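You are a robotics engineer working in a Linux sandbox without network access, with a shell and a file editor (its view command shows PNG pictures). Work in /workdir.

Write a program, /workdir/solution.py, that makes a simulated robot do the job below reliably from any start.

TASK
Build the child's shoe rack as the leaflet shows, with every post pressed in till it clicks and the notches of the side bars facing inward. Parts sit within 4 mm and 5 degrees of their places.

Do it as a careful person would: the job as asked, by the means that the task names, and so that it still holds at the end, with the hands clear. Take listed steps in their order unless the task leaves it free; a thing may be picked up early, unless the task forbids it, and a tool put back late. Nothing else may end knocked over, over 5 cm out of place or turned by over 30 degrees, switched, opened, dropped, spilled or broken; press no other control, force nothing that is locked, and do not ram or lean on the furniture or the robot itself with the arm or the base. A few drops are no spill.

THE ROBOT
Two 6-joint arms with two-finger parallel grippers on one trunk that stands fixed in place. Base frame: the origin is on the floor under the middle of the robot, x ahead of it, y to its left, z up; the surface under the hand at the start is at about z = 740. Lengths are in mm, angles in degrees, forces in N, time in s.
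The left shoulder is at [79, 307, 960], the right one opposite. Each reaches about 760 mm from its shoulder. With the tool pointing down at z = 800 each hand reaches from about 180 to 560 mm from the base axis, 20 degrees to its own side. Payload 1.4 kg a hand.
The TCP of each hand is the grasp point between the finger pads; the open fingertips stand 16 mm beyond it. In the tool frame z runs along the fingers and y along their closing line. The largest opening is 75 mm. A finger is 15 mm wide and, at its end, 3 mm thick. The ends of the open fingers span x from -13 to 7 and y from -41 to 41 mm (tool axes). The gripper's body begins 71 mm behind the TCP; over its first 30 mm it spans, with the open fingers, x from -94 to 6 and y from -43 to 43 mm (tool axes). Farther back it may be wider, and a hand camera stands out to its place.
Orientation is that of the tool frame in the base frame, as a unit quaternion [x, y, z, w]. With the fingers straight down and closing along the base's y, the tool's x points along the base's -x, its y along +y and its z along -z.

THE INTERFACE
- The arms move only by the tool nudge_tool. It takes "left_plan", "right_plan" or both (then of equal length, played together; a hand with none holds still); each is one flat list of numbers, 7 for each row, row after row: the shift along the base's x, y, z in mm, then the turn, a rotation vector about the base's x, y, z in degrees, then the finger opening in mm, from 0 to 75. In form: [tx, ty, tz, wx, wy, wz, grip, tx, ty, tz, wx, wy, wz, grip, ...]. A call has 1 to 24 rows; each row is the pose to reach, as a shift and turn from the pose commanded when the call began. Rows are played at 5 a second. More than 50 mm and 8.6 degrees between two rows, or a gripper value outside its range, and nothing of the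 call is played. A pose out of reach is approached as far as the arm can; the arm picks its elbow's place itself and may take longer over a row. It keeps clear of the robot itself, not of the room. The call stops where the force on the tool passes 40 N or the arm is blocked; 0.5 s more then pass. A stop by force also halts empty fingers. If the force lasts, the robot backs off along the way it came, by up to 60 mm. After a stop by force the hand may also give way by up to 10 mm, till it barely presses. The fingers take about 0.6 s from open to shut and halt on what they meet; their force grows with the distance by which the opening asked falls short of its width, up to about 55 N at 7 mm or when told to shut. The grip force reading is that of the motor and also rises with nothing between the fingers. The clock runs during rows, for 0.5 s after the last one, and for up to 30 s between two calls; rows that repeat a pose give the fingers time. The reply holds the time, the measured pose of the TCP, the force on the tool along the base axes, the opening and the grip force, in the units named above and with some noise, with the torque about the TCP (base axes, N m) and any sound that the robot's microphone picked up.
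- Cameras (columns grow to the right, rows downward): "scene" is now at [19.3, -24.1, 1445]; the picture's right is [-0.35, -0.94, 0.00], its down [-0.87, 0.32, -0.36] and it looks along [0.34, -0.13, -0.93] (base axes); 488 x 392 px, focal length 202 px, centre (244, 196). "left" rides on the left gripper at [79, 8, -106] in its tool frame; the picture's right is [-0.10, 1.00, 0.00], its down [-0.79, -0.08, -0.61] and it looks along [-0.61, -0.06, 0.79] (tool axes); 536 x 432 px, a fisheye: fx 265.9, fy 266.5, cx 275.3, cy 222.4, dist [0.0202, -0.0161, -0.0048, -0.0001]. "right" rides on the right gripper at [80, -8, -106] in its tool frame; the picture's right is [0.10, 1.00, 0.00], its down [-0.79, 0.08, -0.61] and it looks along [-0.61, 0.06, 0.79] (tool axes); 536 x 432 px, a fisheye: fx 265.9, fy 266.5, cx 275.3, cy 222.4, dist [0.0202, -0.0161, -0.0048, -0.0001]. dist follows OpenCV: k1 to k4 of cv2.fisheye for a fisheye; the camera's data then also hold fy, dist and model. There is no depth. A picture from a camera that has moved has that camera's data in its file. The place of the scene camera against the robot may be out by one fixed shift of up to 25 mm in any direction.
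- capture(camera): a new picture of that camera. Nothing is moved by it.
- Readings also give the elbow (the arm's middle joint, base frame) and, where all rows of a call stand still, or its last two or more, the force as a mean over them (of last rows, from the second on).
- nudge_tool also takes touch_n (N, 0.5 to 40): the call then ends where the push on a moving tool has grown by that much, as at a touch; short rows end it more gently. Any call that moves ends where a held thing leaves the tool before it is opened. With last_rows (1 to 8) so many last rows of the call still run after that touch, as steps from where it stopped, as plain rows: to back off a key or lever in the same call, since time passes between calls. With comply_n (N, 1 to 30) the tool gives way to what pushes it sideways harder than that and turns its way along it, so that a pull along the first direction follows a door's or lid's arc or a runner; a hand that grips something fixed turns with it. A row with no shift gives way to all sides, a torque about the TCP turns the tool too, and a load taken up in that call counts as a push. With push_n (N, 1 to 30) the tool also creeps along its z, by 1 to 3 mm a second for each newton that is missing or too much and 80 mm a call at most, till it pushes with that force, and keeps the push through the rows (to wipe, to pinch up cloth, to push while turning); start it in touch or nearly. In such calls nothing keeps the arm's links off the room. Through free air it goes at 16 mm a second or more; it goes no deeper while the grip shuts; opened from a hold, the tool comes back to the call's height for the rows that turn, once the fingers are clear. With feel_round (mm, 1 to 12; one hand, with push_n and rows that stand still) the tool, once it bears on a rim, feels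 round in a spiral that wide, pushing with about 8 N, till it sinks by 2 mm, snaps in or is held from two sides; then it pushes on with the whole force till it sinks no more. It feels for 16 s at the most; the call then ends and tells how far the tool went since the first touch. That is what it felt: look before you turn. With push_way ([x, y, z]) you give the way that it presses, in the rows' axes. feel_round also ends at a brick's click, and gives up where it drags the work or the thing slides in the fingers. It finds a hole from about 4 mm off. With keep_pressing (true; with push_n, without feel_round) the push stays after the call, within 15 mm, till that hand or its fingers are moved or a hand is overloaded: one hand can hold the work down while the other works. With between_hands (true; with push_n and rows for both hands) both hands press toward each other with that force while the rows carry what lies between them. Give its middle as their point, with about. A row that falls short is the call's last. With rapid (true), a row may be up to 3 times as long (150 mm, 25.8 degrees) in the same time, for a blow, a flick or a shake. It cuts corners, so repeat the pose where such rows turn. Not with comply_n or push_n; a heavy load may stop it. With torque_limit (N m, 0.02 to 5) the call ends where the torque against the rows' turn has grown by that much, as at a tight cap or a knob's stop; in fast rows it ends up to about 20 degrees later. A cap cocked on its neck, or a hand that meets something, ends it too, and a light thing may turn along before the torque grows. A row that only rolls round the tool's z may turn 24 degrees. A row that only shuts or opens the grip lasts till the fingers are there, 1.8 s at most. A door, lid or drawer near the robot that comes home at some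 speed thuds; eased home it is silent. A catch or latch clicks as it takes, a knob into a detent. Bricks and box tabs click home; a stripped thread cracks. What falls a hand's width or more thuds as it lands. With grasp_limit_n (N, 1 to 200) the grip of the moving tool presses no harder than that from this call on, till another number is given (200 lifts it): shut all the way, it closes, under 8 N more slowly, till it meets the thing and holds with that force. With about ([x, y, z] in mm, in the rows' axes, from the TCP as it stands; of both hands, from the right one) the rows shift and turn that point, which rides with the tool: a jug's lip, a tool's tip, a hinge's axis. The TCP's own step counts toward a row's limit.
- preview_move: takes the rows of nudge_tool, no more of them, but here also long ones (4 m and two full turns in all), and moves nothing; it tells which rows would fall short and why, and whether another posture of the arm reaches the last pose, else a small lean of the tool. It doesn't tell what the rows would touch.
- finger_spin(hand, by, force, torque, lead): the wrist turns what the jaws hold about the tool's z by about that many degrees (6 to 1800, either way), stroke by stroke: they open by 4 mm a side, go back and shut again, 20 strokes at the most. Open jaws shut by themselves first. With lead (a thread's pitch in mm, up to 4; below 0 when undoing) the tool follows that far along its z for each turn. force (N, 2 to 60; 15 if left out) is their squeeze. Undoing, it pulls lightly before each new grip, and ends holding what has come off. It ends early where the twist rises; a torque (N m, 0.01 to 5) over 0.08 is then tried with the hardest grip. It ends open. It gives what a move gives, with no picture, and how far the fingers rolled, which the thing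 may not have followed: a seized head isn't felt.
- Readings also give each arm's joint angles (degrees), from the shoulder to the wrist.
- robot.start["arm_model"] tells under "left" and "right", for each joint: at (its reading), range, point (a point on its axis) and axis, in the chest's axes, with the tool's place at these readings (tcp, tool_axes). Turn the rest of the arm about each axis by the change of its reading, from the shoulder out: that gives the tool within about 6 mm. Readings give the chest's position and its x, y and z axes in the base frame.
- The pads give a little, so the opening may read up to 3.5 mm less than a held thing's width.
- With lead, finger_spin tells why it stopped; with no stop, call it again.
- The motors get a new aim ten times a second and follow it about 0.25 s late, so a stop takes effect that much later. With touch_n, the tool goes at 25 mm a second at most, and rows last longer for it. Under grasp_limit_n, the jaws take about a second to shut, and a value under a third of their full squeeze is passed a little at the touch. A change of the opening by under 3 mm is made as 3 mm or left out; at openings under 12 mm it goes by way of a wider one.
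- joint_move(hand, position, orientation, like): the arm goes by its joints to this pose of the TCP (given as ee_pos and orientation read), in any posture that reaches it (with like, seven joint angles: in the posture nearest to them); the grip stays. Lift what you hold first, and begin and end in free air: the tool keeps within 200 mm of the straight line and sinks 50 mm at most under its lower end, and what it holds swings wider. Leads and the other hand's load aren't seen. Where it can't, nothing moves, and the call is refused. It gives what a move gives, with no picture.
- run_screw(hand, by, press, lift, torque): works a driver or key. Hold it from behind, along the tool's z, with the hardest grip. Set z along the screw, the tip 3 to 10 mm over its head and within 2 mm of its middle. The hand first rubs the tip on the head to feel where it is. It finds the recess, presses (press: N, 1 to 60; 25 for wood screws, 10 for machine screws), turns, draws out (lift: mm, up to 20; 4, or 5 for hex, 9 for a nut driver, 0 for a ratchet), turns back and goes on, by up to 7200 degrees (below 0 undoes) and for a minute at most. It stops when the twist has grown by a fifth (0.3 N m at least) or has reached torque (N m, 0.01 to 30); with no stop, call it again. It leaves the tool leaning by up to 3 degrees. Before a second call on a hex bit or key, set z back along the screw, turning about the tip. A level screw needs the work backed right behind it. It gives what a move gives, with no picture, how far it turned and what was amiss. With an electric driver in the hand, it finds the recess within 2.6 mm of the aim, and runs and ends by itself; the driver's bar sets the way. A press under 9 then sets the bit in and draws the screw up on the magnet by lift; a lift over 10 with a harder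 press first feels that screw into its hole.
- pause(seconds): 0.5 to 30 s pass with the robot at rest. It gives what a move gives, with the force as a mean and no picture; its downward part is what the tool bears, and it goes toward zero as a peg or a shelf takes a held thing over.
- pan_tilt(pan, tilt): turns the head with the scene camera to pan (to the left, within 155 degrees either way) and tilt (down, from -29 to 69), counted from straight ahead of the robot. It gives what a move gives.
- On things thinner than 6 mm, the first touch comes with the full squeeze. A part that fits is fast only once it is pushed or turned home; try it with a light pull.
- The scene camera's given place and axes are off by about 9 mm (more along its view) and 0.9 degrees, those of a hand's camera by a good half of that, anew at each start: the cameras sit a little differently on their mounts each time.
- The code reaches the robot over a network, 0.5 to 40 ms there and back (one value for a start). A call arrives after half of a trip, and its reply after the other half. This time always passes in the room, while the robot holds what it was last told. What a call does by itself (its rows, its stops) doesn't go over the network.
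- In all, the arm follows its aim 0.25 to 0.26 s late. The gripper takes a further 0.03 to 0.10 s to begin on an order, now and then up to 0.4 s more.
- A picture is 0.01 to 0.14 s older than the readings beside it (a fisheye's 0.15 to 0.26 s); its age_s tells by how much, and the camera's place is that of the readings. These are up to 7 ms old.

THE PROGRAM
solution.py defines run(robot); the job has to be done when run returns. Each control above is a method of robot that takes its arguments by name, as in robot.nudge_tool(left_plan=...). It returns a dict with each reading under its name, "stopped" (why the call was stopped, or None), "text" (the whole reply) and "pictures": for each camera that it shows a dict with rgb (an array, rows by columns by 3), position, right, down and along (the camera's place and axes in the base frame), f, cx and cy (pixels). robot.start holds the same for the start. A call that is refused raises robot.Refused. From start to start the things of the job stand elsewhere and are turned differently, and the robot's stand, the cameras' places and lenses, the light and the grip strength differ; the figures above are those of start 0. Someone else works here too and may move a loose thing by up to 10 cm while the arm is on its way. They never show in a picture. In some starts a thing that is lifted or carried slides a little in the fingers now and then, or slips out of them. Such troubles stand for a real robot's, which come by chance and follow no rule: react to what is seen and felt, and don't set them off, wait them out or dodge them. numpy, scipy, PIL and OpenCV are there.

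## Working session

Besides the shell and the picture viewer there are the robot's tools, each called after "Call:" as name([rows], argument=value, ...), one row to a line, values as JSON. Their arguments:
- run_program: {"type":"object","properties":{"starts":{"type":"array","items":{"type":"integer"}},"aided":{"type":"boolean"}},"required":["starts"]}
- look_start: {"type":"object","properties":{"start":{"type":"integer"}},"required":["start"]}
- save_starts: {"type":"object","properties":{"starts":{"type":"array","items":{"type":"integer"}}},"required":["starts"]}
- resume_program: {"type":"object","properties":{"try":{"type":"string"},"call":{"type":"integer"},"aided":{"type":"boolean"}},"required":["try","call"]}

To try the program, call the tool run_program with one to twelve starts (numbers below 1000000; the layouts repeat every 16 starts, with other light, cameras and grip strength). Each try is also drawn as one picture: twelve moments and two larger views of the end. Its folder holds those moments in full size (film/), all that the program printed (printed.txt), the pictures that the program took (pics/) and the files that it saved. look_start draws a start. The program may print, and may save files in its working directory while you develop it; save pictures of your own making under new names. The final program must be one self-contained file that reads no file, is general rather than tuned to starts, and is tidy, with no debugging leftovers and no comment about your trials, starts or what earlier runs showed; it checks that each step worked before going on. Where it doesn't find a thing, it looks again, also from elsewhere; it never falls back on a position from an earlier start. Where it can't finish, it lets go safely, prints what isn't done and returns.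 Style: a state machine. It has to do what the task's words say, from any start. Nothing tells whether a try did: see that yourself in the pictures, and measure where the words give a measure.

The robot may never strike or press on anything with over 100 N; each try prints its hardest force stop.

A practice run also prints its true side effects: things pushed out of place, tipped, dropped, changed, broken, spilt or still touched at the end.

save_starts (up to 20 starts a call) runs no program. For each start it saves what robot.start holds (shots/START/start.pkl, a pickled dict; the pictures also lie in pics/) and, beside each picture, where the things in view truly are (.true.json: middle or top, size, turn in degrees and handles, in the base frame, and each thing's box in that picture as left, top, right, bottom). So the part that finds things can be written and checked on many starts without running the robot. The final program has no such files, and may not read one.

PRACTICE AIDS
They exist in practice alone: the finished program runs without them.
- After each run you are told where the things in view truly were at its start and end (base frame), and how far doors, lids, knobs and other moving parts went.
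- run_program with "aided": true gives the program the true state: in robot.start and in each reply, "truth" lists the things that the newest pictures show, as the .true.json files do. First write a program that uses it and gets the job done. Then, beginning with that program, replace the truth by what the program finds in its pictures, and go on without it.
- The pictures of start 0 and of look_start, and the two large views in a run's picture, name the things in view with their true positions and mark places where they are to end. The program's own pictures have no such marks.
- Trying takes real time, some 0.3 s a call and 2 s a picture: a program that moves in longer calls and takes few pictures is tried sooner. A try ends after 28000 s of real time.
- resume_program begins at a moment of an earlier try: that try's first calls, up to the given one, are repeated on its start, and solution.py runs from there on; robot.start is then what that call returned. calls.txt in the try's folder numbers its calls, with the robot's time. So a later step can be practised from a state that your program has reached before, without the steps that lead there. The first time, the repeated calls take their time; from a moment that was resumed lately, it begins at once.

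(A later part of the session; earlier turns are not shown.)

```bash
cd /workdir; cat src/d_sight.py
```

```text
# ---------------------------------------------------------------- pictures

def stand_out(rgb, colour):
    """A number for each pixel that is high on things of the colour and low round them."""
    r, g, b = rgb[..., 0], rgb[..., 1], rgb[..., 2]
    if colour == "teal":
        return 0.9 * np.log(np.maximum(g - r, 0) + 25)
    if colour == "orange":
        return 0.9 * np.log(np.maximum(r - g, 0) + 25)
    if colour == "wood":
        return 0.7 * np.log(np.maximum(r - b, 0) + 30) + 0.3 * np.log(g + 20)
    if colour == "silver":
        return np.log(np.minimum(r, 0.5 * (r + b)) + 20)
    return -1.4 * np.log(np.maximum(np.maximum(r, g), b) + 20)


def sample(image, uv):
    flat = uv.astype(np.float32).reshape(len(uv), -1, 2)
    values = cv2.remap(image, flat[..., 0], flat[..., 1], cv2.INTER_LINEAR, borderMode=cv2.BORDER_REPLICATE)
    return values.reshape(uv.shape[:-1] + image.shape[2:])


class View:
    """One picture with its lens. Points are given in the camera's axes."""

    def __init__(self, name, picture):
        self.name, self.rgb = name, picture["rgb"].astype(np.float32)
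        self.focal = np.array([picture["f"], picture.get("fy", picture["f"])])
        self.centre = np.array([picture["cx"], picture["cy"]]) - 0.5
        self.bend = np.r_[picture["dist"][::-1], 1] if picture.get("model") == "fisheye" else None
        axes = np.array([picture["right"], picture["down"], picture["along"]]).T
        self.given = pose(Rotation.from_matrix(axes).as_matrix(), picture["position"])
        self.open = np.zeros(self.rgb.shape[:2], np.uint8)
        self.open[5:-5, 5:-5] = 1
        self.signals = {}

    def pixels(self, P):
        if self.bend is None:
            return P[..., :2] / np.maximum(P[..., 2:], 1e-3) * self.focal + self.centre
        radius = norm(P[..., :2]) + 1e-9
        angle = np.arctan2(radius, P[..., 2])
        bent = angle * np.polyval(self.bend, np.minimum(angle ** 2, 1.6))
        return P[..., :2] * (bent / radius)[..., None] * self.focal + self.centre

    def cover(self, mask, points, grow):
        """Clears the mask where the hull of the points is seen."""
        hull = cv2.convexHull(np.clip(self.pixels(points), -2000, 2000).astype(np.int32))
        cv2.fillConvexPoly(mask, hull, 0)
        cv2.polylines(mask, [hull], True, 0, 2 * grow)

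    def cover_hand(self, mount, opening):
        """Leaves out the rim of the fisheye and what the camera's own gripper hides."""
        rows, columns = np.indices(self.open.shape)
        self.open[(np.hypot(columns - self.centre[0], rows - self.centre[1]) > 262) | (rows > self.centre[1] + 72)] = 0
        for side, (a, b) in itertools.product((-1, 1), zip(FINGER, FINGER[1:])):
            corners = [(x, side * (opening / 2 + y), z) for z, thickness, _, back in (a, b)
                       for x in (back, FINGER_FRONT) for y in (0, thickness)]
            self.cover(self.open, apply(inv(mount), corners), 5)

    def shows(self, P, mask=None):
        mask = self.open if mask is None else mask
        uv = np.clip(self.pixels(P) + 0.5, 0, np.array(mask.shape[::-1]) - 1).astype(int)
        return mask[uv[..., 1], uv[..., 0]] > 0

    def signal(self, colour):
        if colour not in self.signals:
            self.signals[colour] = cv2.GaussianBlur(stand_out(self.rgb, colour), (0, 0), 1.0)
        return self.signals[colour]

    def slopes(self):
        """How the three colours change to the right and downward."""
        image = cv2.GaussianBlur(np.log(self.rgb + 25), (0, 0), 0.8)
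        return cv2.Sobel(image, -1, 1, 0) / 8, cv2.Sobel(image, -1, 0, 1) / 8

    def contrast(self, uv, normal, colour):
        """How well the picture bears out an outline at these pixels."""
        inside, outside = (sample(self.signal(colour), uv + k * normal) for k in (-2.5, 2.5))
        return np.clip(inside - outside, -0.1, 0.5)

    def linearise(self, X, points, out):
        """For outline points of a thing at X: pixels, outward normals, and how the pixels move with its twist."""
        P, R = apply(X, points), X[:3, :3]
        uv = self.pixels(P)
        shift = np.stack([(self.pixels(P + 0.01 * axis) - uv) / 0.01 for axis in R.T], -1)
        moves = np.concatenate([shift, np.cross(points[:, None], shift)], -1)
        along = (shift @ np.cross(out, points - inv(X)[:3, 3])[..., None])[..., 0]
        normal = unit(along[:, ::-1] * [1, -1])
        normal *= np.sign(np.sum(normal * (shift @ out[..., None])[..., 0], 1))[:, None]
        return uv, normal, moves

    def edges(self, uv, normal, colour, reach):
        """How far out along each normal the colour ends, and whether it does so within reach."""
        def profile(offsets):
            line = uv[:, None] + offsets[..., None] * normal[:, None]
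            return sum(sample(self.rgb, line + k * normal[:, None, ::-1] * [1, -1]) for k in (-1, 0, 1)) / 3
        steps = np.arange(-reach.max() - 3, reach.max() + 6, 0.5)
        fall = -2 * gaussian_filter1d(stand_out(profile(steps[None]), colour), 1.6, axis=1, order=1)
        peak = (fall >= maximum_filter(fall, (1, 3))) & (np.abs(steps) <= reach[:, None]) & (fall > 0.08)
        merit = np.minimum(fall, 0.25) * np.exp(-0.5 * (steps / reach[:, None]) ** 2) + 0.2 * fall
        best = np.argmax(np.where(peak, merit, -9), 1)
        offset = steps[best]
        near = profile(offset[:, None] + np.arange(-2, 2.1, 0.5))
        step = near[:, :1] - near[:, -1:]
        inside = np.sum((near - near[:, -1:]) * step, 2) / (np.sum(step ** 2, 2) + 1e-3)
        return offset + np.clip(np.clip(inside, -0.2, 1.2).sum(1) / 2 - 2.25, -1, 1), peak.any(1)

    def rod_sides(self, X, points, side, doubt):
        """How far a rod is off to the side at its first and last points in view, how well it shows, and mm per pixel.

        A glossy rod may be lighter or darker than what is behind it; but it has two sharp edges, and is even all along.
        """
        def pixel_step(way):
            return self.pixels(apply(X, axis + way / 2)) - self.pixels(apply(X, axis - way / 2))
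        axis, radius = points * UP, np.abs(points[0] @ side)
        pixel = 1 / np.median(norm(pixel_step(side)))
        step = max(pixel / 4, 0.2)
        reach = int(min(3 * np.sqrt(doubt.diagonal().max()) + pixel, 25) / step)
        middle, half = reach + int((radius + 6 * pixel) / step), round(radius / step)
        strip = self.pixels(apply(X, axis[:, None] + np.arange(-middle, middle + 1)[:, None] * step * side))
        (dx, dy), tangent = (sample(slope, strip) for slope in self.slopes), unit(pixel_step(UP))[:, None]
        across, along = norm(dx * tangent[..., 1:] - dy * tangent[..., :1]), norm(dx * tangent[..., :1] + dy * tangent[..., 1:])
        sharp = np.maximum(across - gaussian_filter1d(across, 2 * pixel / step, axis=1), 0)
        edge = gaussian_filter1d(sharp / (sharp + 0.03), pixel / step / 2, axis=1)
        uneven = uniform_filter1d(along / (along + 0.06), max(1, int((2 * radius - 3 * pixel) / step)), axis=1)
        shifts = np.stack(np.meshgrid(*[np.arange(-reach, reach + 1)] * 2), -1).reshape(-1, 2)
        oddness = np.sum(shifts @ np.linalg.inv(doubt) * shifts, 1) * step ** 2
        shifts, oddness = shifts[oddness < 12], oddness[oddness < 12]
        share = (points[:, 2] - points[:, 2].min()) / np.ptp(points[:, 2])
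        rows, columns = np.arange(len(points)), middle + np.round(shifts @ [1 - share, share]).astype(int)
        inward = [np.sign(points @ side).astype(int) * (half - round(k * pixel / step)) for k in (0, 0.5, 1)]
        score = np.max([edge[rows, columns + k].mean(1) for k in inward], 0) - uneven[rows, columns].mean(1) / 4
        best = np.argmax(score - 0.025 * oddness)
        return shifts[best] * step, score[best], pixel

    def rod_end(self, X, rim, reach):
        """How far along its z a rod's end is from this rim; NaN if it isn't clear within so many mm.

        Whatever the rod mirrors, it looks alike all along; so the first sharp change on the way out is its end.
        """
        way = np.sign(rim[0, 2]) * UP
        pixel = 1 / norm(np.diff(self.pixels(apply(X, [rim[0], rim[0] + way])), axis=0))[0]
        reach = min(2 + reach / pixel, 25)
        steps = np.arange(-reach - 10, reach + 3, 0.25)
        lines = apply(X, rim[:, None] + (pixel * steps[:, None] - BEVEL) * way)
        change = gaussian_filter1d(np.log(sample(self.rgb, self.pixels(lines)) + 20), 3, axis=1, order=1)
        change = np.mean(np.tanh(10 * norm(change)), 0)
        sharp = (change >= maximum_filter(change, 9)) & (change > max(0.2, 0.5 * change.max()))
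        first = steps[np.argmax(sharp)]
        clear = sharp.any() and abs(first) <= reach and pixel < 2 and self.shows(lines).mean() > 0.9
        return first * pixel * way[2] if clear else np.nan


class Fit:
    """A thing's pose in a camera's axes, what the picture tells about it, and the share of its outline that was met."""

    def __init__(self, X, information, slope, share, count):
        self.pose, self.information, self.slope, self.share, self.count = X, information, slope, share, count


class Sight:
    """Lays the outlines of the things over the edges in a picture, and finds things that are not known."""

    def __init__(self, belief):
        self.belief = belief
        self.random = np.random.default_rng(0)

    def view(self, name, picture):
        view = View(name, picture)
        if name in HANDS:
            view.cover_hand(self.belief.mounts[name], self.belief.opening[name])
        else:
            self.belief.head_at(view.given)
        return view

    def surroundings(self, name, but=(), camera=None):
        """The arms and the things that may stand in the way, in the camera's axes."""
        back = inv(self.belief.camera(name) if camera is None else camera)
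        things = [(t.kind, back @ self.belief.where(t)) for t in self.belief.known() if t not in but]
        arms = np.vstack([self.belief.arm(hand) for hand in HANDS if hand != name])
        return things, moved_balls(back, arms) + [0, 0, 0, 3]

    @staticmethod
    def unhidden(points, beside, colour, things, arms):
        """Which points are in plain view, with nothing of like colour behind the points beside them."""
        rays, far = unit(np.vstack([points, beside])), np.tile(norm(points), 2)
        outer = np.arange(len(rays)) >= len(points)
        depth = cast_balls(arms, np.zeros(3), rays).min(1)
        bad = (depth < far) | (outer & np.isfinite(depth) & (colour == "black"))
        for kind, X in things:
            eye, turned_rays = inv(X)[:3, 3], rays @ X[:3, :3]
            near = np.flatnonzero(np.isfinite(cast_balls(kind.shape.ball[None] + [0, 0, 0, 4], eye, turned_rays)))
            if len(near):
                depth = kind.shape.cast(eye, turned_rays[near])
                alike = np.isfinite(depth) & (kind.colour == colour)
                if colour == "black":
                    alike |= kind.shape.shows_hole(eye, turned_rays[near])
                bad[near] |= (depth < far[near] - 0.5) | (outer[near] & alike)
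        return ~bad.reshape(2, -1).any(0)

    def outline(self, view, kind, X, surroundings):
        points, out = kind.shape.outline(inv(X)[:3, 3], view.focal[0])
        P = apply(X, points)
        pixel = out @ X[:3, :3].T * norm(P)[:, None] / view.focal[0]
        keep = np.flatnonzero(view.shows(P))
        keep = keep[self.unhidden((P - pixel)[keep], (P + 3 * pixel)[keep], kind.colour, *surroundings)]
        return points[keep], out[keep]

    def search(self, view, kind, X, doubt, points, out):
        """Tries poses within the doubt for the best contrast across the outline.

        First come tries at random, far and wide and then near by; then tries along each of the thing's axes.
        """
        def scattered(width):
            width = width * (sizes > 0.8)
            return width * self.random.uniform(-1, 1, (int(np.clip(np.prod(np.maximum(1, width * sizes)), 40, 12000)), 6))
        every = max(1, len(points) // 100)
        uv, normal, moves = view.linearise(X, points[::every], out[::every])
        root = np.linalg.cholesky(doubt)
        _, sizes, ways = np.linalg.svd((normal[:, None] @ moves)[:, 0] @ root / np.sqrt(len(uv)), full_matrices=False)
        if sizes[0] < 1.2:
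            return X
        twists, near, best = ways @ root.T, np.minimum(1, 2.5 / sizes), np.zeros(6)
        slides = np.vstack([np.outer(np.linspace(-4, 4, 41), way) for way in unit(np.linalg.inv(twists)[:3])])
        for steps in (scattered(2.8), scattered(near), slides, scattered(near)):
            tries = best + np.vstack([np.zeros(6), steps])
            there = uv + (tries @ twists @ moves.reshape(-1, 6).T).reshape(len(tries), -1, 2)
            best = tries[np.argmax(view.contrast(there, normal, kind.colour).mean(1) - 0.002 * np.sum(tries ** 2, 1))]
        return X @ twist(best @ twists)

    def fit(self, view, kind, start, doubt, surroundings, own=False):
        """The pose near start at which the outline meets the picture's edges; None if too little of it is in view.

        A seventh unknown is how much wider the thing looks than it is. A hand sees its own load only roughly, end on.
        """
        doubt = doubt + spread(0.05, 0.02)
        points, out = self.outline(view, kind, start, surroundings)
        if len(points) < 12:
            return None
        if kind.round:
            return self.fit_rod(view, kind, start, doubt, points, not own)
        X = self.search(view, kind, start, doubt, points, out)
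        prior = np.zeros((7, 7))
        prior[:6, :6], prior[6, 6] = np.linalg.inv(doubt), 3
        H = None
        for _ in range(3):
            points, out = self.outline(view, kind, X, surroundings)
            if len(points) < 12:
                return None
            uv, normal, moves = view.linearise(X, points, out)
            J = np.c_[(normal[:, None] @ moves)[:, 0], np.ones(len(uv))]
            unsure = np.linalg.inv(prior + (J.T @ J / len(J) if H is None else H / 20))
            reach = np.clip(1.5 + 1.5 * np.sqrt(np.sum(J @ unsure * J, 1)), 2, 18)
            offset, found = view.edges(uv, normal, kind.colour, reach)
            x, away = np.zeros(7), np.r_[local(start, X), 0]
            for scale in (2, 1, 0.5, 0, 0):
                residual = offset - J @ x
                weight = found * 4 * min(1, 80 / len(uv)) / (1 + (residual / (0.7 + scale * reach / 3)) ** 2) ** 2
                H = J.T @ (weight[:, None] * J)
                x = np.linalg.solve(H + prior, J.T @ (weight * offset) - prior @ away)
            X = X @ twist(x[:6])
        residual = offset - J @ x
        information = H[:6, :6] - np.outer(H[6, :6], H[6, :6]) / (H[6, 6] + prior[6, 6])
        floor = spread(1.2, 4) if own else spread(0.2, 0.4 / norm(np.ptp(points, axis=0)) / DEG)
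        floor = carried(floor, at(*points.mean(0)), np.eye(4)) * max(1, norm(apply(X, points).mean(0)) / view.focal[0]) ** 2
        blunt = np.linalg.inv(np.eye(6) + information @ floor)
< truncated lines 267-330 >
...believed to be."""
        belief = self.belief
        misses = {thing: thing.misses for thing in belief.known()}
        fits = self.follow_all(view, misses)
        missed = [t.misses > misses[t] for t, fit in fits.items() if fit and not (t.base or t.hand or t.kind.round)]
        if sum(missed) > 1 and np.mean(missed) >= 0.5:
            belief.distrust(view.name)
            for thing in misses:
                thing.misses = misses[thing]
            self.follow_all(view, misses)

    def tell_side(self, view, bar, X):
        """Weighs on which side a bar's notches are, by which way round its faces explain the shading better."""
        grid = np.stack(np.meshgrid(np.arange(-8, 8.1, 1), np.arange(-52, 52.1, 1.3), [32.5]), -1).reshape(-1, 3)
        P = apply(X, grid)
        P = P[view.shows(P)]
        P = P[self.unhidden(P, P, None, *self.surroundings(view.name, [bar]))]
        if len(P) < 500:
            return
        shade, left_over = np.log(sample(view.rgb, view.pixels(P)[None])[0].max(1) + 20), []
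        for T in (X, X @ turn("z", 180)):
            eye, rays = inv(T)[:3, 3], unit(P) @ T[:3, :3]
            hit = eye + rays * np.minimum(bar.kind.shape.cast(eye, rays), 1e4)[:, None]
            face = np.select([norm(hit) > 200, hit[:, 2] > 33.6, np.abs(hit[:, 0]) > 9.1, np.abs(hit[:, 2] - 19) < 0.1,
                              np.abs(hit[:, 0] + 6) < 0.1], range(5), 5)
            means = np.bincount(face, shade) / np.maximum(np.bincount(face), 1)
            left_over.append(np.mean((shade - means[face]) ** 2))
        bar.side += np.log(left_over[1] / left_over[0]) * len(P) / len(grid)
        if bar.side < 0:
            bar.side = -bar.side
            self.belief.turn_round(bar)

    def bareness(self, view, bar, rail, place):
        """How much of the bar's colour shows where the end of a seated rail would hide it: a list of one value or none.

        The rail mirrors that colour in places; so the palest line along it counts.
        """
        def cast(shape, T):
            return shape.cast(inv(T)[:3, 3], rays @ T[:3, :3])

        def tint(P):
            r, g, _ = sample(view.rgb, view.pixels(P)).T
            return ((g - r) / (g + r + 20)).T * (1 if bar.kind.colour == "teal" else -1)
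        back = inv(self.belief.camera(view.name))
        B, X = back @ bar.pose, back @ place
        way, side = np.sign(apply(inv(X), B[:3, 3])[2]) * UP, unit(np.cross(UP, inv(X)[:3, 3]))
        lines = apply(X, np.arange(-4, 5)[:, None, None] * side + np.arange(130, 158)[:, None] * way)
        rays = unit(lines.reshape(-1, 3))
        front, behind = cast(RAIL.shape, X), cast(bar.kind.shape, B)
        P = rays * np.minimum(front, 1e4)[:, None]
        telling = view.shows(P) & (front < behind) & np.isfinite(behind)
        telling &= np.isinf(cast(Rod(7.5, 340), back @ shifted(place, 14 * UP)))
        telling &= self.unhidden(P, P, None, *self.surroundings(view.name, [bar, rail]))
        telling = telling.reshape(len(lines), -1)
        telling &= telling.sum(1)[:, None] >= 8
        face = apply(B, [(9.2, y, z) for y in range(-58, 59, 2) for z in (11, 15)])
        face, used = face[view.shows(face)], telling.any(1)
        if used.sum() < 6 or len(np.unique(view.pixels(lines[telling]).round(), axis=0)) < 25 or not len(face):
            return []
        full = np.percentile(tint(face[None]), 70)
        return [np.min((tint(lines) * telling).sum(1)[used] / telling.sum(1)[used]) / full] if full > 0.08 else []

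    def from_above(self, view, height, xs, ys):
        """Pixels of a level grid over the table, and its points in the camera's axes."""
        grid = np.stack(np.meshgrid(xs, ys, [TABLE + height], indexing="ij"), -1)[:, :, 0]
        P = apply(inv(self.belief.camera(view.name)), grid)
        return view.pixels(P), P

    def bare(self, view, thing):
        """Mask of the pixels that no other thing and no arm accounts for."""
        mask, (things, arms) = view.open.copy(), self.surroundings(view.name, self.belief.group(thing))
        for kind, X in things:
            points = apply(X, kind.shape.points)
            if view.shows(points).any():
                view.cover(mask, points, 2)
        for x, y, z, r in arms[arms[:, 2] > arms[:, 3]]:
            view.cover(mask, apply(aligned(UP, unit([x, y, z])), RING * r) + [x, y, z], 1)
        return mask

    def candidates(self, view, thing, depths):
        """Places and headings on the table at which a blob of the thing's colour and size lies, the clearest first."""
        kind = thing.kind
        cell = 2.5 if kind.round else 4.0
        xs, ys = np.arange(*depths, cell), np.arange(-700, 700, cell)
        uv, P = self.from_above(view, 12 if kind.round else 24, xs, ys)
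        usable = view.shows(P, self.bare(view, thing)) & (norm(P) < (1100 if view.name == "scene" else 520))
        if usable.sum() < 500:
            return []
        values = sample(view.signal(kind.colour), uv)
        values = np.clip(values - np.median(values[usable]), -0.2, 0.8) * usable.astype(np.float32)
        offsets = np.arange(-int(kind.shape.ball[3] / cell) - 6, 1) * cell
        offsets = np.stack(np.meshgrid(*[np.r_[offsets, -offsets[-2::-1]]] * 2, indexing="ij"), -1)
        headings, responses = np.arange(0, 180, 2 if kind is RAIL else 5), []
        for angle in headings:
            plan = offsets @ turn("z", angle)[:2, :2]
            beyond = np.min([(np.abs(plan - box[:2]) - box[2:]).max(2) for box in kind.footprint], 0)
            inner, ring = (beyond < 0) * 1.0, (np.abs(beyond - 9) < 5) * 1.0
            responses.append(cv2.filter2D(values, -1, inner / inner.sum() - ring / ring.sum(), borderType=cv2.BORDER_CONSTANT))
        best, which = np.max(responses, 0), np.argmax(responses, 0)
        peaks = np.argwhere((best == maximum_filter(best, int(44 / cell))) & (best > 0.17))
        return [(xs[i], ys[j], headings[which[i, j]]) for i, j in sorted(peaks, key=lambda p: -best[tuple(p)])[:8]]

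    def locate(self, view, thing, x, y, angle):
        """The best fit of the thing, lying in any of its ways, near a place on the table: score, fit and resting pose."""
        belief, kind, fits = self.belief, thing.kind, []
        back, frame = inv(belief.camera(view.name)), at(x, y, TABLE) @ turn("z", angle)
        others, arms = self.surroundings(view.name, belief.group(thing))
        riders = [(rider.kind, back @ frame @ inv(thing.pose) @ rider.pose) for rider in belief.group(thing)[1:]]
        surroundings = others + riders, arms
        for rest in kind.rests:
            A = adjoint(inv(frame @ rest)) @ belief.camera_moves(view.name)
            doubt = np.linalg.inv(np.linalg.inv(A @ belief.P @ A.T) + np.linalg.inv(spread(4, 1)))
            doubt += carried(self.lying_doubt(kind, 10), frame, frame @ rest)
            fit = self.fit(view, kind, back @ frame @ rest, doubt, surroundings)
            if fit and kind is RAIL:
                X = self.slide(view, fit.pose)
                fit = None if X is None else self.fit(view, kind, X, spread(1.5, 0.3), surroundings)
            if fit and fit.count > 30 and view.shows(apply(fit.pose, kind.ends)).all():
                fits.append((fit.share - 0.08 * (rest is not kind.rests[0]), fit, frame, rest))
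            if fits and fits[0][0] > 0.85:
                break
        return max(fits, key=lambda f: f[0], default=(0,))

    @staticmethod
    def slide(view, X):
        """Moves a rail along itself to where the bright line in the picture ends; None if that has no clear end."""
        z, length = np.arange(-300, 301), int(RAIL.length)
        lines = apply(X, z[:, None, None] * UP + np.outer([0, -10, 10], unit(np.cross(UP, inv(X)[:3, 3]))))
        values, shown = sample(view.signal("silver"), view.pixels(lines)), view.shows(lines[:, 0])
        ridge = (np.clip(values[:, 0] - values[:, 1:].mean(1), 0, 0.4) - 0.15) * shown
        rise = 8 * gaussian_filter1d(values[:, 0], 2.5, order=1) * shown
        ends = np.clip([rise[:-length], -rise[length:]], 0, 0.6)
        best = np.argmax(np.convolve(ridge, np.ones(length + 1), "valid") / 20 + ends.sum(0))
        return X @ at(0, 0, z[best] + length / 2) if ends[:, best].max() > 0.3 else None

    @staticmethod
    def lying_doubt(kind, mm):
        height = 2 if kind.round else 0.2
        return spread([mm, mm, height], [0.1, 0.08 * height + 0.1, min(8, 0.8 * mm / kind.length / DEG)])

    def discover(self, view, depths):
        """Looks, between two values of x, for the things that have no pose or have twice not been found at it."""
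        belief = self.belief
        for kind in [SHELF] if view.name == "scene" else [SHELF, *BARS, BLOCK, HOLDER, POST, RAIL]:
            store = next((t for t in belief.of(*STORES) if STORES[t.kind][0] is kind), None)
            if store and store.pose is None:
                continue
            if store:
                self.restock(view, store)
            missing = [t for t in belief.of(kind) if t.pose is None
                       or (t.misses > 1 and not (t.base or t.hand or kind in STORES))]
            if not missing:
                continue
            finds = [self.locate(view, missing[0], *place) for place in self.candidates(view, missing[0], depths)]
            least = 0.65 if kind.width else self.least_share(missing[0])
            for _, fit, frame, rest in sorted((f for f in finds if f[0] > least), key=lambda f: -f[0]):
                if not missing or self.taken(missing[0], belief.camera(view.name) @ fit.pose):
                    continue
                thing = missing[0]
                belief.put(thing, frame @ rest, carried(self.lying_doubt(kind, 40), frame, frame @ rest))
                belief.observe_thing(view.name, thing, fit)
                thing.side = 0.0
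                if kind not in STORES or self.stock(view, thing):
                    self.follow_all(view, belief.group(missing.pop(0)))

    def shows_in(self, view, part, T):
        """The share of a part's outline that the picture shows at T; None if too little would be in view."""
        X = inv(self.belief.camera(view.name)) @ T
        fit = self.fit(view, part.kind, X, spread(1, 0.3), self.surroundings(view.name, [part]))
        return fit.share if fit and fit.count > 20 else None

    def stock(self, view, store):
        """Fills the post block or the rail holder; where the picture doesn't show the parts, it was something else."""
        belief, (kind, slots, doubt) = self.belief, STORES[store.kind]
        for part, slot in zip(belief.of(kind), slots):
            belief.put(part, store.pose @ slot, doubt, store)
        shares = [share for part in belief.of(kind) if (share := self.shows_in(view, part, part.pose)) is not None]
        if len(shares) < 4 or np.median(shares) < 0.45:
            for thing in belief.group(store):
                belief.lose(thing)
        return store.pose is not None

    def restock(self, view, store):
        """Looks for missing posts or rails in the free places of their store."""
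        kind, slots, doubt = STORES[store.kind]
        for T in store.pose @ np.array(slots):
            part = next((t for t in self.belief.of(kind) if t.pose is None), None)
            if part and not self.taken(part, T, store) and (self.shows_in(view, part, T) or 0) > 0.7:
                self.belief.put(part, T, doubt, store)

    def taken(self, thing, T, but=None):
        """Whether another thing already fills the place."""
        points = apply(T, thing.kind.balls[:, :3])
        return any(np.mean(t.kind.solid.distance(apply(inv(self.belief.where(t)), points)) < 4) > 0.15
                   for t in self.belief.known() if t is not but and t not in self.belief.group(thing))

    def back_of_table(self, view):
        """Where the window begins, and how far to the left the leaflet goes that leans against it."""
        def step(lines, places):
            profile = np.ma.median(lines, 0)
            rise = gaussian_filter1d(profile.filled(profile.min()), 2.0, order=1)
            return places[np.argmax(rise >= 0.6 * rise.max()) + 2]
        x, y = self.belief.shelf.pose[:2, 3]
        xs, ys = np.arange(x + 110, x + 340, 2.5), np.arange(y - 330, y + 600, 2.5)
        uv, P = self.from_above(view, 0, xs, ys)
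        mask, back = np.ones_like(view.open), inv(self.belief.camera(view.name))
        for thing in self.belief.known():
            view.cover(mask, apply(back @ thing.pose, thing.kind.shape.points), 1)
        light = np.ma.masked_array(sample(view.signal("silver"), uv), ~view.shows(P, mask))
        window = step(light[:, ys > y + 150].T, xs)
        strip = light[(xs > window - LEAFLET_LEAN) & (xs < window - 15)]
        return np.array([window, step(strip[:, ys < y + 130][:, ::-1], ys[ys < y + 130][::-1])])

    def find_fingers(self, hand, views):
        """Measures how the camera sits on its hand from the open fingers, which stay put in all its pictures."""
        view, edges = views[0], finger_edges()
        images = [cv2.GaussianBlur(np.sqrt(v.rgb + 10), (0, 0), 0.8) for v in views]
        slopes = [(cv2.Sobel(image, -1, 1, 0) / 8, cv2.Sobel(image, -1, 0, 1) / 8) for image in images]

        def strength(uv, normal, used):
            return np.mean([np.minimum(norm(sample(dx, uv) * normal[..., :1] + sample(dy, uv) * normal[..., 1:]), 0.8)
                            for dx, dy in used], 0)
        points, tangents = edges.reshape(-1, 3), np.gradient(edges, axis=1).reshape(-1, 3)
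        start = inv(MOUNTS[hand])
        out = unit(np.cross(tangents, points - MOUNTS[hand][:3, 3]))
        normal = view.linearise(start, points, out)[1]
        shifts = np.array(list(itertools.product(np.arange(-9, 9.1, 0.9), np.arange(-9, 9.1, 0.9), range(-20, 21, 2))))
        uv = view.pixels(apply(start, points[::3]) + shifts[:, None])
        X = shifted(start, shifts[np.minimum(strength(uv, normal[::3], slopes[:3]), 0.45).mean(1).argmax()])
        for reach in (3, 2.5, 2, 1.5, 1.5):
            uv, normal, moves = view.linearise(X, points, out)
            steps = np.arange(-reach, reach + 0.01, 0.125)
            profile = strength(uv[:, None] + steps[:, None] * normal[:, None], normal[:, None], slopes)
            offset = steps[profile.argmax(1)]
            weight = (np.abs(offset) < reach) * (profile.max(1) > 0.2) / (1 + (3 * offset / reach) ** 2)
            J = (normal[:, None] @ moves)[:, 0] @ adjoint(inv(X))
            H, prior = J.T @ (weight[:, None] * J), np.linalg.inv(spread(10, 0.35))
            x = np.linalg.solve(H + prior, J.T @ (weight * offset) + prior @ local(inv(start), inv(X)))
            X = twist(x) @ X
        if weight.mean() > 0.3:
            blunt = np.linalg.inv(np.eye(6) + H @ spread(np.array([1.2, 1.2, 2.5]) / len(views) ** 1.5, 0.1))
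            self.belief.observe_mount(hand, inv(X), blunt @ H, blunt @ J.T @ (weight * (offset - J @ x)))
        return weight.mean() > 0.3
```

```bash
cd /workdir; python dev/t62.py 22.6:484,486,488 22.14:595,597,617
```

```text
22.6 484 sh0:85/220 to13:85/53 po1:97/106 mi12:24/49 mi11:82/57 po9:79/56 po10:77/20 po8:107/84 po4:41/29 ra20:89/15 ra2:47/19
22.6 486 to13:92/124 mi12:99/70 po1:100/43 po9:84/84 po10:113/84
22.6 488 to13:92/123 po1:100/43 mi12:97/70 po9:82/72 po10:111/76
22.14 595 to13:76/123 po1:88/67 mi12:93/122 po4:81/84 po6:112/84 po10:85/33 po7:88/38 sh0:85/26
22.14 597 to13:85/122 po1:96/68 mi12:98/122 po4:80/68 po6:107/71 po10:89/33 po7:91/38 sh0:88/26
22.14 617 to13:81/124 po1:91/67 mi12:91/127 po6:85/80 po4:85/72 po7:60/21 po10:108/19
```

View /workdir/v/a.png

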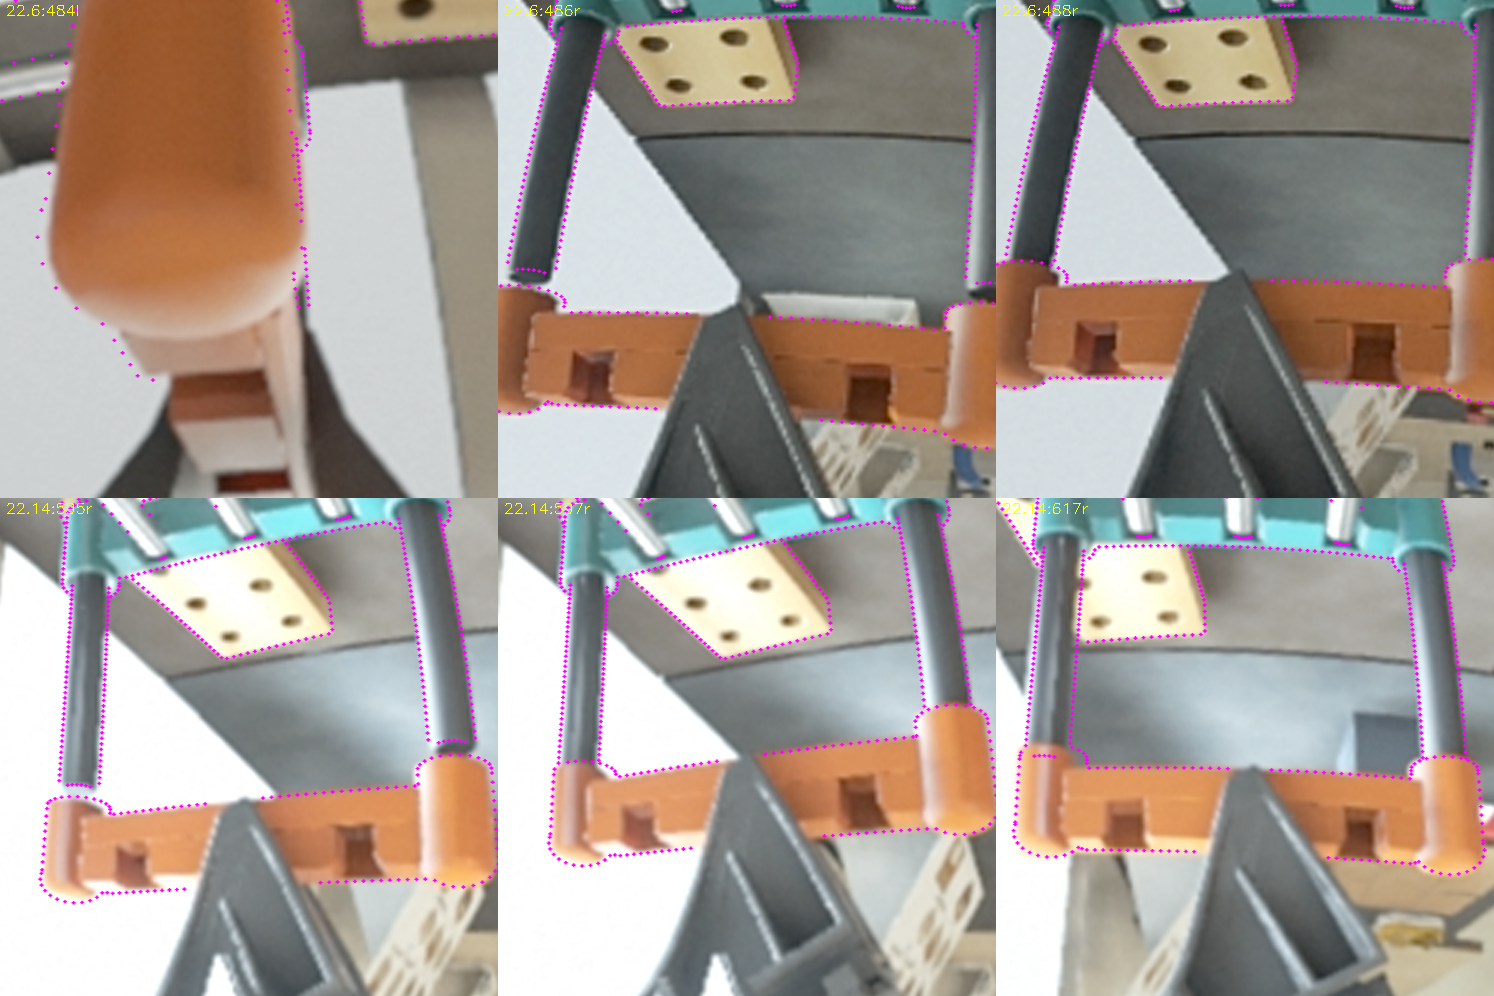

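```bash
cd /workdir; cat > dev/t77.py <<'EOF'
from common import *
from t62 import replay
for a in sys.argv[1:]:
    run,ns=a.split(':'); f=folder(run); S=true_shelves(f)
    for n in map(int,ns.split(',')):
        tr=truth_of(f,n); job,v,F=replay(run,n); b=job.belief; Sh=S[n]
        print(run,n,'shelf yaw true %.2f belief %.2f'%(np.degrees(np.arctan2(Sh[1,0],Sh[0,0])),np.degrees(np.arctan2(b.shelf.pose[1,0],b.shelf.pose[0,0]))))
        for x in tr:
            p=apply(inv(Sh),x['centre'])
            if x['name'] in NAMES and NAMES[x['name']] is not RAIL and p[2]>100 and p[0]*job.seat.pose[0,3]>0:
                k=NAMES[x['name']]; c=[t for t in b.known() if t.kind is k]; m=[apply(inv(b.shelf.pose),middle(k,b.where(t))) for t in c]; m=min(m,key=lambda m:norm(m-p))
                print('   ',x['name'],p,'belief',m,{k:v for k,v in x.items() if k in('yaw','tilt','size')})
EOF
python dev/t77.py 22.6:484,486,488,506,508 22.14:595,597,617
```

```text
22.6 484 shelf yaw true 88.56 belief 86.90
    middle side bar [155.05  -0.44 128.  ] belief [155.21   0.01 128.09] {'size': [25.0, 170.0, 40.0], 'yaw': -91.0, 'tilt': 0}
    top side bar [155.05  -0.44 273.  ] belief [155.46  -0.23 273.67] {'size': [25.0, 170.0, 38.0], 'yaw': -93.0, 'tilt': 0}
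    rack post [154.87 -72.47 189.  ] belief [155.13 -72.02 189.  ] {'size': [16.0, 16.0, 118.0], 'yaw': -30.0, 'tilt': 0}
22.6 486 shelf yaw true 88.56 belief 86.90
    middle side bar [155.05  -0.44 128.  ] belief [155.18   0.   128.08] {'size': [25.0, 170.0, 40.0], 'yaw': -91.0, 'tilt': 0}
    top side bar [155.05  -0.44 273.  ] belief [155.78  -0.33 274.29] {'size': [25.0, 170.0, 38.0], 'yaw': -93.0, 'tilt': 0}
    rack post [154.87 -72.47 189.  ] belief [155.15 -72.   189.  ] {'size': [16.0, 16.0, 118.0], 'yaw': -30.0, 'tilt': 0}
22.6 488 shelf yaw true 88.56 belief 86.72
    middle side bar [155.05  -0.44 128.  ] belief [155.17  -0.01 128.08] {'size': [25.0, 170.0, 40.0], 'yaw': -92.0, 'tilt': 1}
    top side bar [155.05  -0.44 263.  ] belief [157.03  -0.02 263.24] {'size': [25.0, 170.0, 38.0], 'yaw': -93.0, 'tilt': 2}
    rack post [154.87 -72.47 189.  ] belief [155.17 -71.96 189.  ] {'size': [16.0, 16.0, 118.0], 'yaw': -31.0, 'tilt': 1}
22.6 506 shelf yaw true 88.56 belief 87.11
    middle side bar [155.05  -0.44 128.  ] belief [155.22  -0.04 128.06] {'size': [25.0, 170.0, 40.0], 'yaw': -92.0, 'tilt': 0}
    top side bar [154.03   0.53 275.  ] belief [154.39  -0.18 275.09] {'size': [25.0, 170.0, 38.0], 'yaw': -93.0, 'tilt': 1}
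    rack post [154.87 -72.47 189.  ] belief [155.11 -71.88 189.  ] {'size': [16.0, 16.0, 118.0], 'yaw': -31.0, 'tilt': 0}
22.6 508 shelf yaw true 88.56 belief 87.11
    middle side bar [155.05  -0.44 128.  ] belief [155.22  -0.04 128.06] {'size': [25.0, 170.0, 40.0], 'yaw': -92.0, 'tilt': 0}
    top side bar [155.03   0.56 263.  ] belief [156.38  -0.05 262.59] {'size': [25.0, 170.0, 38.0], 'yaw': -93.0, 'tilt': 3}
    rack post [154.87 -72.47 189.  ] belief [155.12 -71.86 189.  ] {'size': [16.0, 16.0, 118.0], 'yaw': -31.0, 'tilt': 0}
22.14 595 shelf yaw true 88.77 belief 89.62
    middle side bar [155.24   0.34 128.  ] belief [154.76   0.09 128.09] {'size': [25.0, 170.0, 40.0], 'yaw': -91.0, 'tilt': 0}
    top side bar [155.28  -1.66 274.  ] belief [155.36   0.05 273.74] {'size': [25.0, 170.0, 38.0], 'yaw': -92.0, 'tilt': 0}
    rack post [154.79 -71.68 189.  ] belief [154.91 -71.94 189.02] {'size': [16.0, 16.0, 118.0], 'yaw': -91.0, 'tilt': 0}
    rack post [154.69  72.35 189.  ] belief [154.69  72.05 189.04] {'size': [16.0, 16.0, 118.0], 'yaw': -121.0, 'tilt': 0}
22.14 597 shelf yaw true 88.77 belief 89.50
    middle side bar [155.24   0.34 128.  ] belief [154.74   0.06 128.09] {'size': [25.0, 170.0, 40.0], 'yaw': -91.0, 'tilt': 0}
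    top side bar [156.24   0.36 258.  ] belief [157.85   0.95 256.84] {'size': [25.0, 170.0, 38.0], 'yaw': -92.0, 'tilt': 2}
    rack post [154.79 -71.68 189.  ] belief [154.92 -71.92 189.02] {'size': [16.0, 16.0, 118.0], 'yaw': -91.0, 'tilt': 0}
    rack post [155.69  72.37 189.  ] belief [154.69  72.01 189.04] {'size': [16.0, 16.0, 118.0], 'yaw': -121.0, 'tilt': 0}
22.14 617 shelf yaw true 88.77 belief 89.42
    middle side bar [155.24   0.34 128.  ] belief [154.68   0.06 128.07] {'size': [25.0, 170.0, 40.0], 'yaw': -92.0, 'tilt': 0}
    top side bar [156.24   0.36 262.  ] belief [160.4    1.48 260.08] {'size': [25.0, 170.0, 38.0], 'yaw': -92.0, 'tilt': 3}
    rack post [154.81 -72.68 189.  ] belief [154.93 -71.88 189.02] {'size': [16.0, 16.0, 118.0], 'yaw': -91.0, 'tilt': 0}
    rack post [155.71  71.37 189.  ] belief [154.79  72.03 189.04] {'size': [16.0, 16.0, 118.0], 'yaw': -122.0, 'tilt': 0}
```

```bash
cd /workdir; cat runs/022_start7/printed.txt | head -30; grep -n -B28 -A25 "slipped" runs/022_start7/trace.txt | cut -c1-250 | head -120
```

```text
lower far left post, pick: the middle bar has slipped out of the fingers
right middle bar, choose: no hand can bring a middle bar there
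right middle bar, choose: no hand can bring a middle bar there
right middle bar, choose: no hand can bring a middle bar there
right middle bar, choose: no hand can bring a middle bar there
right middle bar, choose: no hand can bring a middle bar there
right middle bar, choose: no hand can bring a middle bar there
right middle bar, choose: no hand can bring a middle bar there
right middle bar, choose: no hand can bring a middle bar there
right middle bar, choose: no hand can bring a middle bar there
Not done: right middle bar, lower far rail, lower middle rail, lower near rail, upper far left post, upper far right post, upper near left post, upper near right post, left top bar, right top bar, upper far rail, upper middle rail, upper near rail
calls 257 real 713 {'preview_move': 61, 'preview_move n': 48, 'nudge_tool': 415, 'nudge_tool n': 119, 'capture': 89, 'capture n': 48, 'pause': 60, 'pause n': 42}
10-      #19 t=32 right 22 rows [ 402.8 -201.5  973.3] F [-4.3 -1.4 -1.3] w 75.0 
11-    look #20 right 0.7s known 14 sh0:98/393 to14:98/112 po1:100/13 | shelf [ 3.  -4.4  0. ]
12-      #23 t=36 right 8 rows [ 410.5 -396.8  937.3] F [0.2 0.3 2.7] w 75.0 
13-    look #24 right 1.0s known 21 sh0:99/322 ra2:70/134 ra15:41/92 ra16:44/99 ra17:50/99 ra18:25/99 ra19:33/96 ra20:8/89 | shelf [ 3.2 -4.2 -0.1]
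14-      #27 t=41 right 7 rows [ 394.  -448.4  945.4] F [ 3.5 -3.3  0.9] w 75.0 
15-    look #28 right 0.4s known 21 ra2:63/123 sh0:93/237 to14:99/77 mi11:54/91 to13:99/78 ra16:18/83 mi12:91/69 ra17:16/90 ra18:36/99 ra19:43/99 ra20:9/99 ra15:27/61 | shelf [ 4.2 -2.5 -0.1]
16-#29 choose: lower far left post 
17-#29 pick: lower far left post ('left', 6.1, array([280.6, 428.7, 765. ]), array([-0.,  0., -1.]))
18-      #31 t=50 left 14 rows [269.5 427.1 816.5] F [ 1.4 -0.3  2.6] w 38.0 
19-    look #32 left 0.2s known 21 mi12:89/112 to13:100/36 po1:81/31 po6:116/21 | shelf [ 3.6 -1.7 -0.1]; middle bar [ 4.5 -2.4  0.1]
20-      #34 t=53 left 9 rows [270.1 429.2 762.8] F [ 0.5 -0.6  2.7] w 38.0 
21-      #35 t=54 left 2 rows [270.2 429.2 762.6] F [1.6 0.  5.4] w 17.5 
22-      #37 t=56 left 6 rows [272.4 430.7 819.1] F [ 1.1 -1.6 -3.7] w 17.5 
23-#37 carry: lower far left post 
24-#37 set_down: lower far left post ('left', 5.6, array([285.5, 413.7, 764.9]), array([-0.,  0., -1.]))
25-      #39 t=63 left 24 rows [310.6 430.4 823.5] F [ 2.8  1.6 -2.1] w 17.5 
26-      #40 t=65 left 8 rows [280.4 417.3 819.1] F [0.  0.6 1.1] w 17.5 
27-    look #41 left 0.3s known 21 mi12:100/49 po1:94/54 po6:122/32 to13:55/33 po10:111/24 po5:116/23 po9:120/29 | shelf [ 3.8 -2.  -0.1]; middle bar [ 4.1 -3.3  0.6]
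28-      #44 t=69 left 9 rows [279.8 417.6 765.6] F [ 0.4 -0.4  5.5] w 17.5 
29-      #45 t=70 left 2 rows [281.3 417.4 763.6] F [0.6 0.1 3.2] w 45.5 
30-      #47 t=72 left 6 rows [282.9 418.4 819.2] F [ 0.   0.1 -2.6] w 45.5 
31-#47 choose: lower far left post 
32-#47 pick: lower far left post ('left', 6.5, array([319.6, 249.4, 765. ]), array([-0.,  0., -1.]))
33-      #49 t=80 left 21 rows [316.7 255.8 818.3] F [ 0.5 -0.6  0.5] w 38.5 
34-    look #50 left 0.3s known 21 sh0:78/117 mi11:100/119 to13:100/106 mi12:100/109 to14:100/89 po1:78/32 | shelf [ 3.6 -1.8 -0.1]; middle bar [ 3.7 -2.4  0. ]
35-      #52 t=84 left 9 rows [315.7 253.1 764.4] F [-0.2  0.2  2. ] w 38.5 
36-      #53 t=85 left 2 rows [315.6 253.  764.1] F [-0.5  0.7  5.4] w 17.5 
37-      #54 t=87 left 6 rows [316.8 253.  821.2] F [ 0.  -0.6 -3.1] w 8.7 
38:  TROUBLE the middle bar has slipped out of the fingers
39-#54 recover: lower far left post 
40-      #55 t=88 left 2 rows [316.8 253.1 822. ] F [ 0.1  0.1 -2.7] w 36.0 
41-#55 choose: lower far left post 
42-#55 pick: lower far left post ('left', 1.0, array([466.7, 242.2, 845.9]), array([ 0.5,  0.2, -0.9]))
43-      #57 t=92 left 15 rows [466.  246.8 902.7] F [-0.4 -0.1  1.8] w 36.0 
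44-    look #58 left 0.4s known 20 po1:99/77 po3:85/61 po4:114/77 po5:115/55 po8:113/70 po9:118/35 po7:107/57 po6:103/81 po10:115/54 sh0:92/50 | shelf [ 3.5 -1.7 -0.1]; post [ 3.7 -2.5 -0.1]
45-      #60 t=96 left 9 rows [464.8 244.5 844.9] F [-0.5 -0.8  2.8] w 36.0 
46-      #61 t=97 left 2 rows [464.9 244.6 844.5] F [-0.6 -0.2  3.6] w 14.8 
47-      #62 t=99 left 7 rows [464.7 245.1 898.3] F [ 0.1 -0.7 -3.8] w 14.8 
48-#62 carry: lower far left post 
49-#62 fit: lower far left post ('left', 0.5, array([485. , 145.8, 845.6]), array([ 0.5,  0.2, -0.9]))
50-      #64 t=102 left 10 rows [482.5 147.4 893. ] F [-1.5  0.3  2.5] w 14.8 
51-    look #65 left 0.4s known 20 po1:96/75 po3:102/65 po7:111/81 po4:111/47 po8:116/80 po5:101/45 po9:114/53 po6:106/47 po10:119/37 sh0:96/94 to14:100/16 | shelf [ 3.  -2.9 -0.1]; post [ 3.9 -2.4  0. ]
52-       misfit [  0.    0.9 -47.1] unsure 5.74
53-      #68 t=109 right 21 rows [428.7  14.1 897.7] F [ 0.5 -1.   1.6] w 75.0 
54-    look #69 right 0.4s known 20 sh0:94/199 po1:99/78 to14:96/136 to13:56/128 mi12:98/49 po3:111/39 po4:101/74 po7:102/25 | shelf [ 3.2 -2.6 -0.2]; post [ 3.6 -2.5 -1.2]
55-       misfit [  1.1   0.4 -44.9] unsure 1.02
56-      #71 t=113 left 8 rows [483.8 147.9 872.4] F [0.  0.3 1.9] w 14.8 
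57-      #72 t=115 left 8 rows [482.3 149.2 872.4] F [-0.5  0.1  1.7] w 14.8 
58-      #73 t=117 left 8 rows [483.1 148.3 872.2] F [-0.8 -0.1  2.5] w 14.8 
59-       hovered [ -0.9  -0.6 -25.6]
60-    look #74 left 0.6s known 20 po1:92/77 po3:98/62 po7:112/80 po4:110/62 po8:118/80 po5:106/44 po9:116/76 po6:108/46 po10:120/28 sh0:93/87 to14:92/24 | shelf [ 3.  -2.7 -0.2]; post [ 4.3 -2.8 -0.5]
61-       misfit [ -1.4  -1.8 -25.7] unsure 1.90
62-    look #76 right 0.6s known 20 sh0:94/186 po1:100/77 to14:96/142 to13:57/127 mi12:96/49 po3:109/39 po4:102/72 po7:95/24 | shelf [ 3.3 -2.4 -0.2]; post [ 3.5 -2.7 -0.4]
63-       misfit [ -0.4  -1.5 -25.8] unsure 0.87
```

```bash
cd /workdir; grep -n "" runs/022_start7/trace.txt | sed -n '150,400p' | grep -v "^[0-9]*:      #" | cut -c1-200 | tail -70; ls runs/022_start7/snaps | tail -12
```

```text
209:       misfit [  0.5  -2.6 -45.9   0.4  -2.3 -45.5] unsure 1.51
211:    look #207 right 0.6s known 20 mi12:94/131 po1:97/77 to14:95/133 to13:72/127 ra20:65/29 po5:96/84 po3:101/62 po7:114/12 po10:91/26 sh0:86/116 | shelf [ 4.3 -0.7 -0.4]; middle bar [ 3.6 -0.3 -1.
212:       misfit [  0.5  -2.7 -44.3   0.5  -2.8 -44.1] unsure 0.74
214:       hovered [ -0.4  -0.1 -24.3  -0.4  -0.4 -24.4]
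215:    look #210 left 1.7s known 20 sh0:80/337 mi12:94/35 po1:97/88 to14:97/77 to13:100/50 po5:74/43 ra20:65/69 po7:113/82 po8:114/80 po9:116/80 po10:117/80 po4:92/84 ra2:79/19 | shelf [ 4.2 -0.6 -0.
216:       misfit [ -0.3   0.  -24.1  -0.3  -0.3 -24.3] unsure 1.00
217:    look #212 right 0.6s known 20 po1:96/78 mi12:93/137 to14:98/130 to13:73/128 ra20:67/29 po5:96/84 po3:101/68 po10:99/18 sh0:92/112 | shelf [ 4.2 -0.6 -0.4]; middle bar [ 3.5  0.3 -0.7]
218:       misfit [ -0.4  -0.1 -23.5  -0.4  -0.3 -23.8] unsure 0.62
219:       hovered [ -0.4  -0.1 -23.5  -0.4  -0.3 -23.8]
221:    look #214 right 0.6s known 20 po1:96/56 mi12:96/137 to14:95/130 to13:66/100 ra20:64/25 po5:90/62 po3:105/60 po10:95/30 sh0:93/111 | shelf [ 4.1 -0.8 -0.4]; middle bar [ 3.3 -1.4 -0.9]
222:       misfit [ 0.6  0.  -0.3  0.5  0.4 -0.7] unsure 0.90
223:#215 secure: left middle bar 
224:     press 10
229:#219 choose: left middle bar 
230:#219 check_bar: left middle bar 
231:    look #220 right 0.5s known 20 po1:98/57 mi12:92/158 to14:96/131 to13:65/99 ra20:67/24 po5:89/62 po3:103/60 po10:98/31 sh0:94/108 | shelf [ 4.  -0.8 -0.4]; middle bar [ 3.8 -1.8 -0.3]
232:       seat misfit [ 0.2  0.3 -0.2  0.1  0.9 -0. ] unsure z 0.47
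233:#221 choose: left middle bar 
234:#221 search: right middle bar 
236:    look #224 right 0.6s known 20 ra2:89/157 sh0:89/213 ra17:78/80 ra18:77/80 ra16:77/80 ra19:78/88 ra15:80/88 po6:86/84 po4:91/84 po3:89/27 | shelf [ 3.5 -0.8 -0.4]
237:#225 choose: right middle bar 
238:#225 search: right middle bar 
240:    look #228 right 0.6s known 20 sh0:85/254 ra2:61/109 po1:94/53 mi12:90/139 to14:100/127 to13:98/82 ra19:102/82 ra18:103/81 ra17:108/76 ra16:105/69 ra20:56/50 po6:92/84 ra15:103/62 po5:81/58 po4
241:#229 choose: right middle bar 
242:#229 search: right middle bar 
244:    look #232 right 0.6s known 20 sh0:89/157 po1:90/67 mi12:82/146 to14:96/115 to13:72/85 po6:95/73 ra20:102/46 po5:93/62 po4:103/72 po3:110/62 po7:105/41 po8:110/37 po9:110/51 po10:108/70 ra2:69/
245:#233 choose: right middle bar 
246:#233 search: right middle bar 
248:    look #236 right 0.5s known 20 ra2:68/97 ra17:55/81 ra16:74/82 ra18:36/77 ra15:49/83 ra19:57/66 po4:43/84 po6:56/24 sh0:39/69 | shelf [ 3.  -0.9 -0.5]
249:#237 choose: right middle bar 
250:#237 search: right middle bar 
252:    look #240 right 0.4s known 20 sh0:89/360 po1:96/49 mi12:92/119 to14:98/125 to13:80/61 po4:82/84 po5:74/60 po3:105/43 po10:88/23 | shelf [ 3.  -0.9 -0.5]
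253:#241 choose: right middle bar 
254:#241 search: right middle bar 
256:    look #244 right 0.4s known 20 ra2:78/142 sh0:59/220 ra19:61/92 ra17:78/98 ra16:85/98 ra18:60/85 ra15:81/87 po6:6/84 po4:63/84 | shelf [ 3.2 -0.9 -0.5]
257:#245 choose: right middle bar 
258:#245 search: right middle bar 
260:    look #248 right 0.5s known 20 sh0:90/129 ra2:62/78 mi12:80/91 po1:80/25 ra19:94/74 ra18:96/72 ra17:89/66 po6:94/80 ra16:85/60 ra15:80/54 po4:103/44 po3:109/64 po7:114/45 po8:113/44 po9:109/17 
261:#249 choose: right middle bar 
262:#249 search: right middle bar 
264:    look #252 left 0.9s known 21 sh0:85/255 to14:99/126 mi12:100/50 po1:100/27 to13:99/74 ra19:110/63 po5:108/52 po6:84/84 ra18:83/36 po4:106/84 ra17:89/25 po3:91/18 ra2:86/56 mi11:93/74 | shelf [
265:#253 choose: right middle bar 
266:  TROUBLE no hand can bring a middle bar there
267:#253 recover: right middle bar 
268:#253 choose: right middle bar 
269:  TROUBLE no hand can bring a middle bar there
270:#253 recover: right middle bar 
271:#253 choose: right middle bar 
272:  TROUBLE no hand can bring a middle bar there
273:#253 recover: right middle bar 
274:#253 choose: right middle bar 
275:  TROUBLE no hand can bring a middle bar there
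276:#253 recover: right middle bar 
277:#253 choose: right middle bar 
278:  TROUBLE no hand can bring a middle bar there
279:#253 recover: right middle bar 
280:#253 choose: right middle bar 
281:  TROUBLE no hand can bring a middle bar there
282:#253 recover: right middle bar 
283:#253 choose: right middle bar 
284:  TROUBLE no hand can bring a middle bar there
285:#253 recover: right middle bar 
286:#253 choose: right middle bar 
287:  TROUBLE no hand can bring a middle bar there
288:#253 recover: right middle bar 
289:#253 choose: right middle bar 
290:  TROUBLE no hand can bring a middle bar there
291:#253 finish: right middle bar 
292:#253 recover: right middle bar 
294:#255 recover: right middle bar 
truth210.pkl
truth212.pkl
truth214.pkl
truth220.pkl
truth224.pkl
truth228.pkl
truth232.pkl
truth236.pkl
truth240.pkl
truth244.pkl
truth248.pkl
truth252.pkl
```

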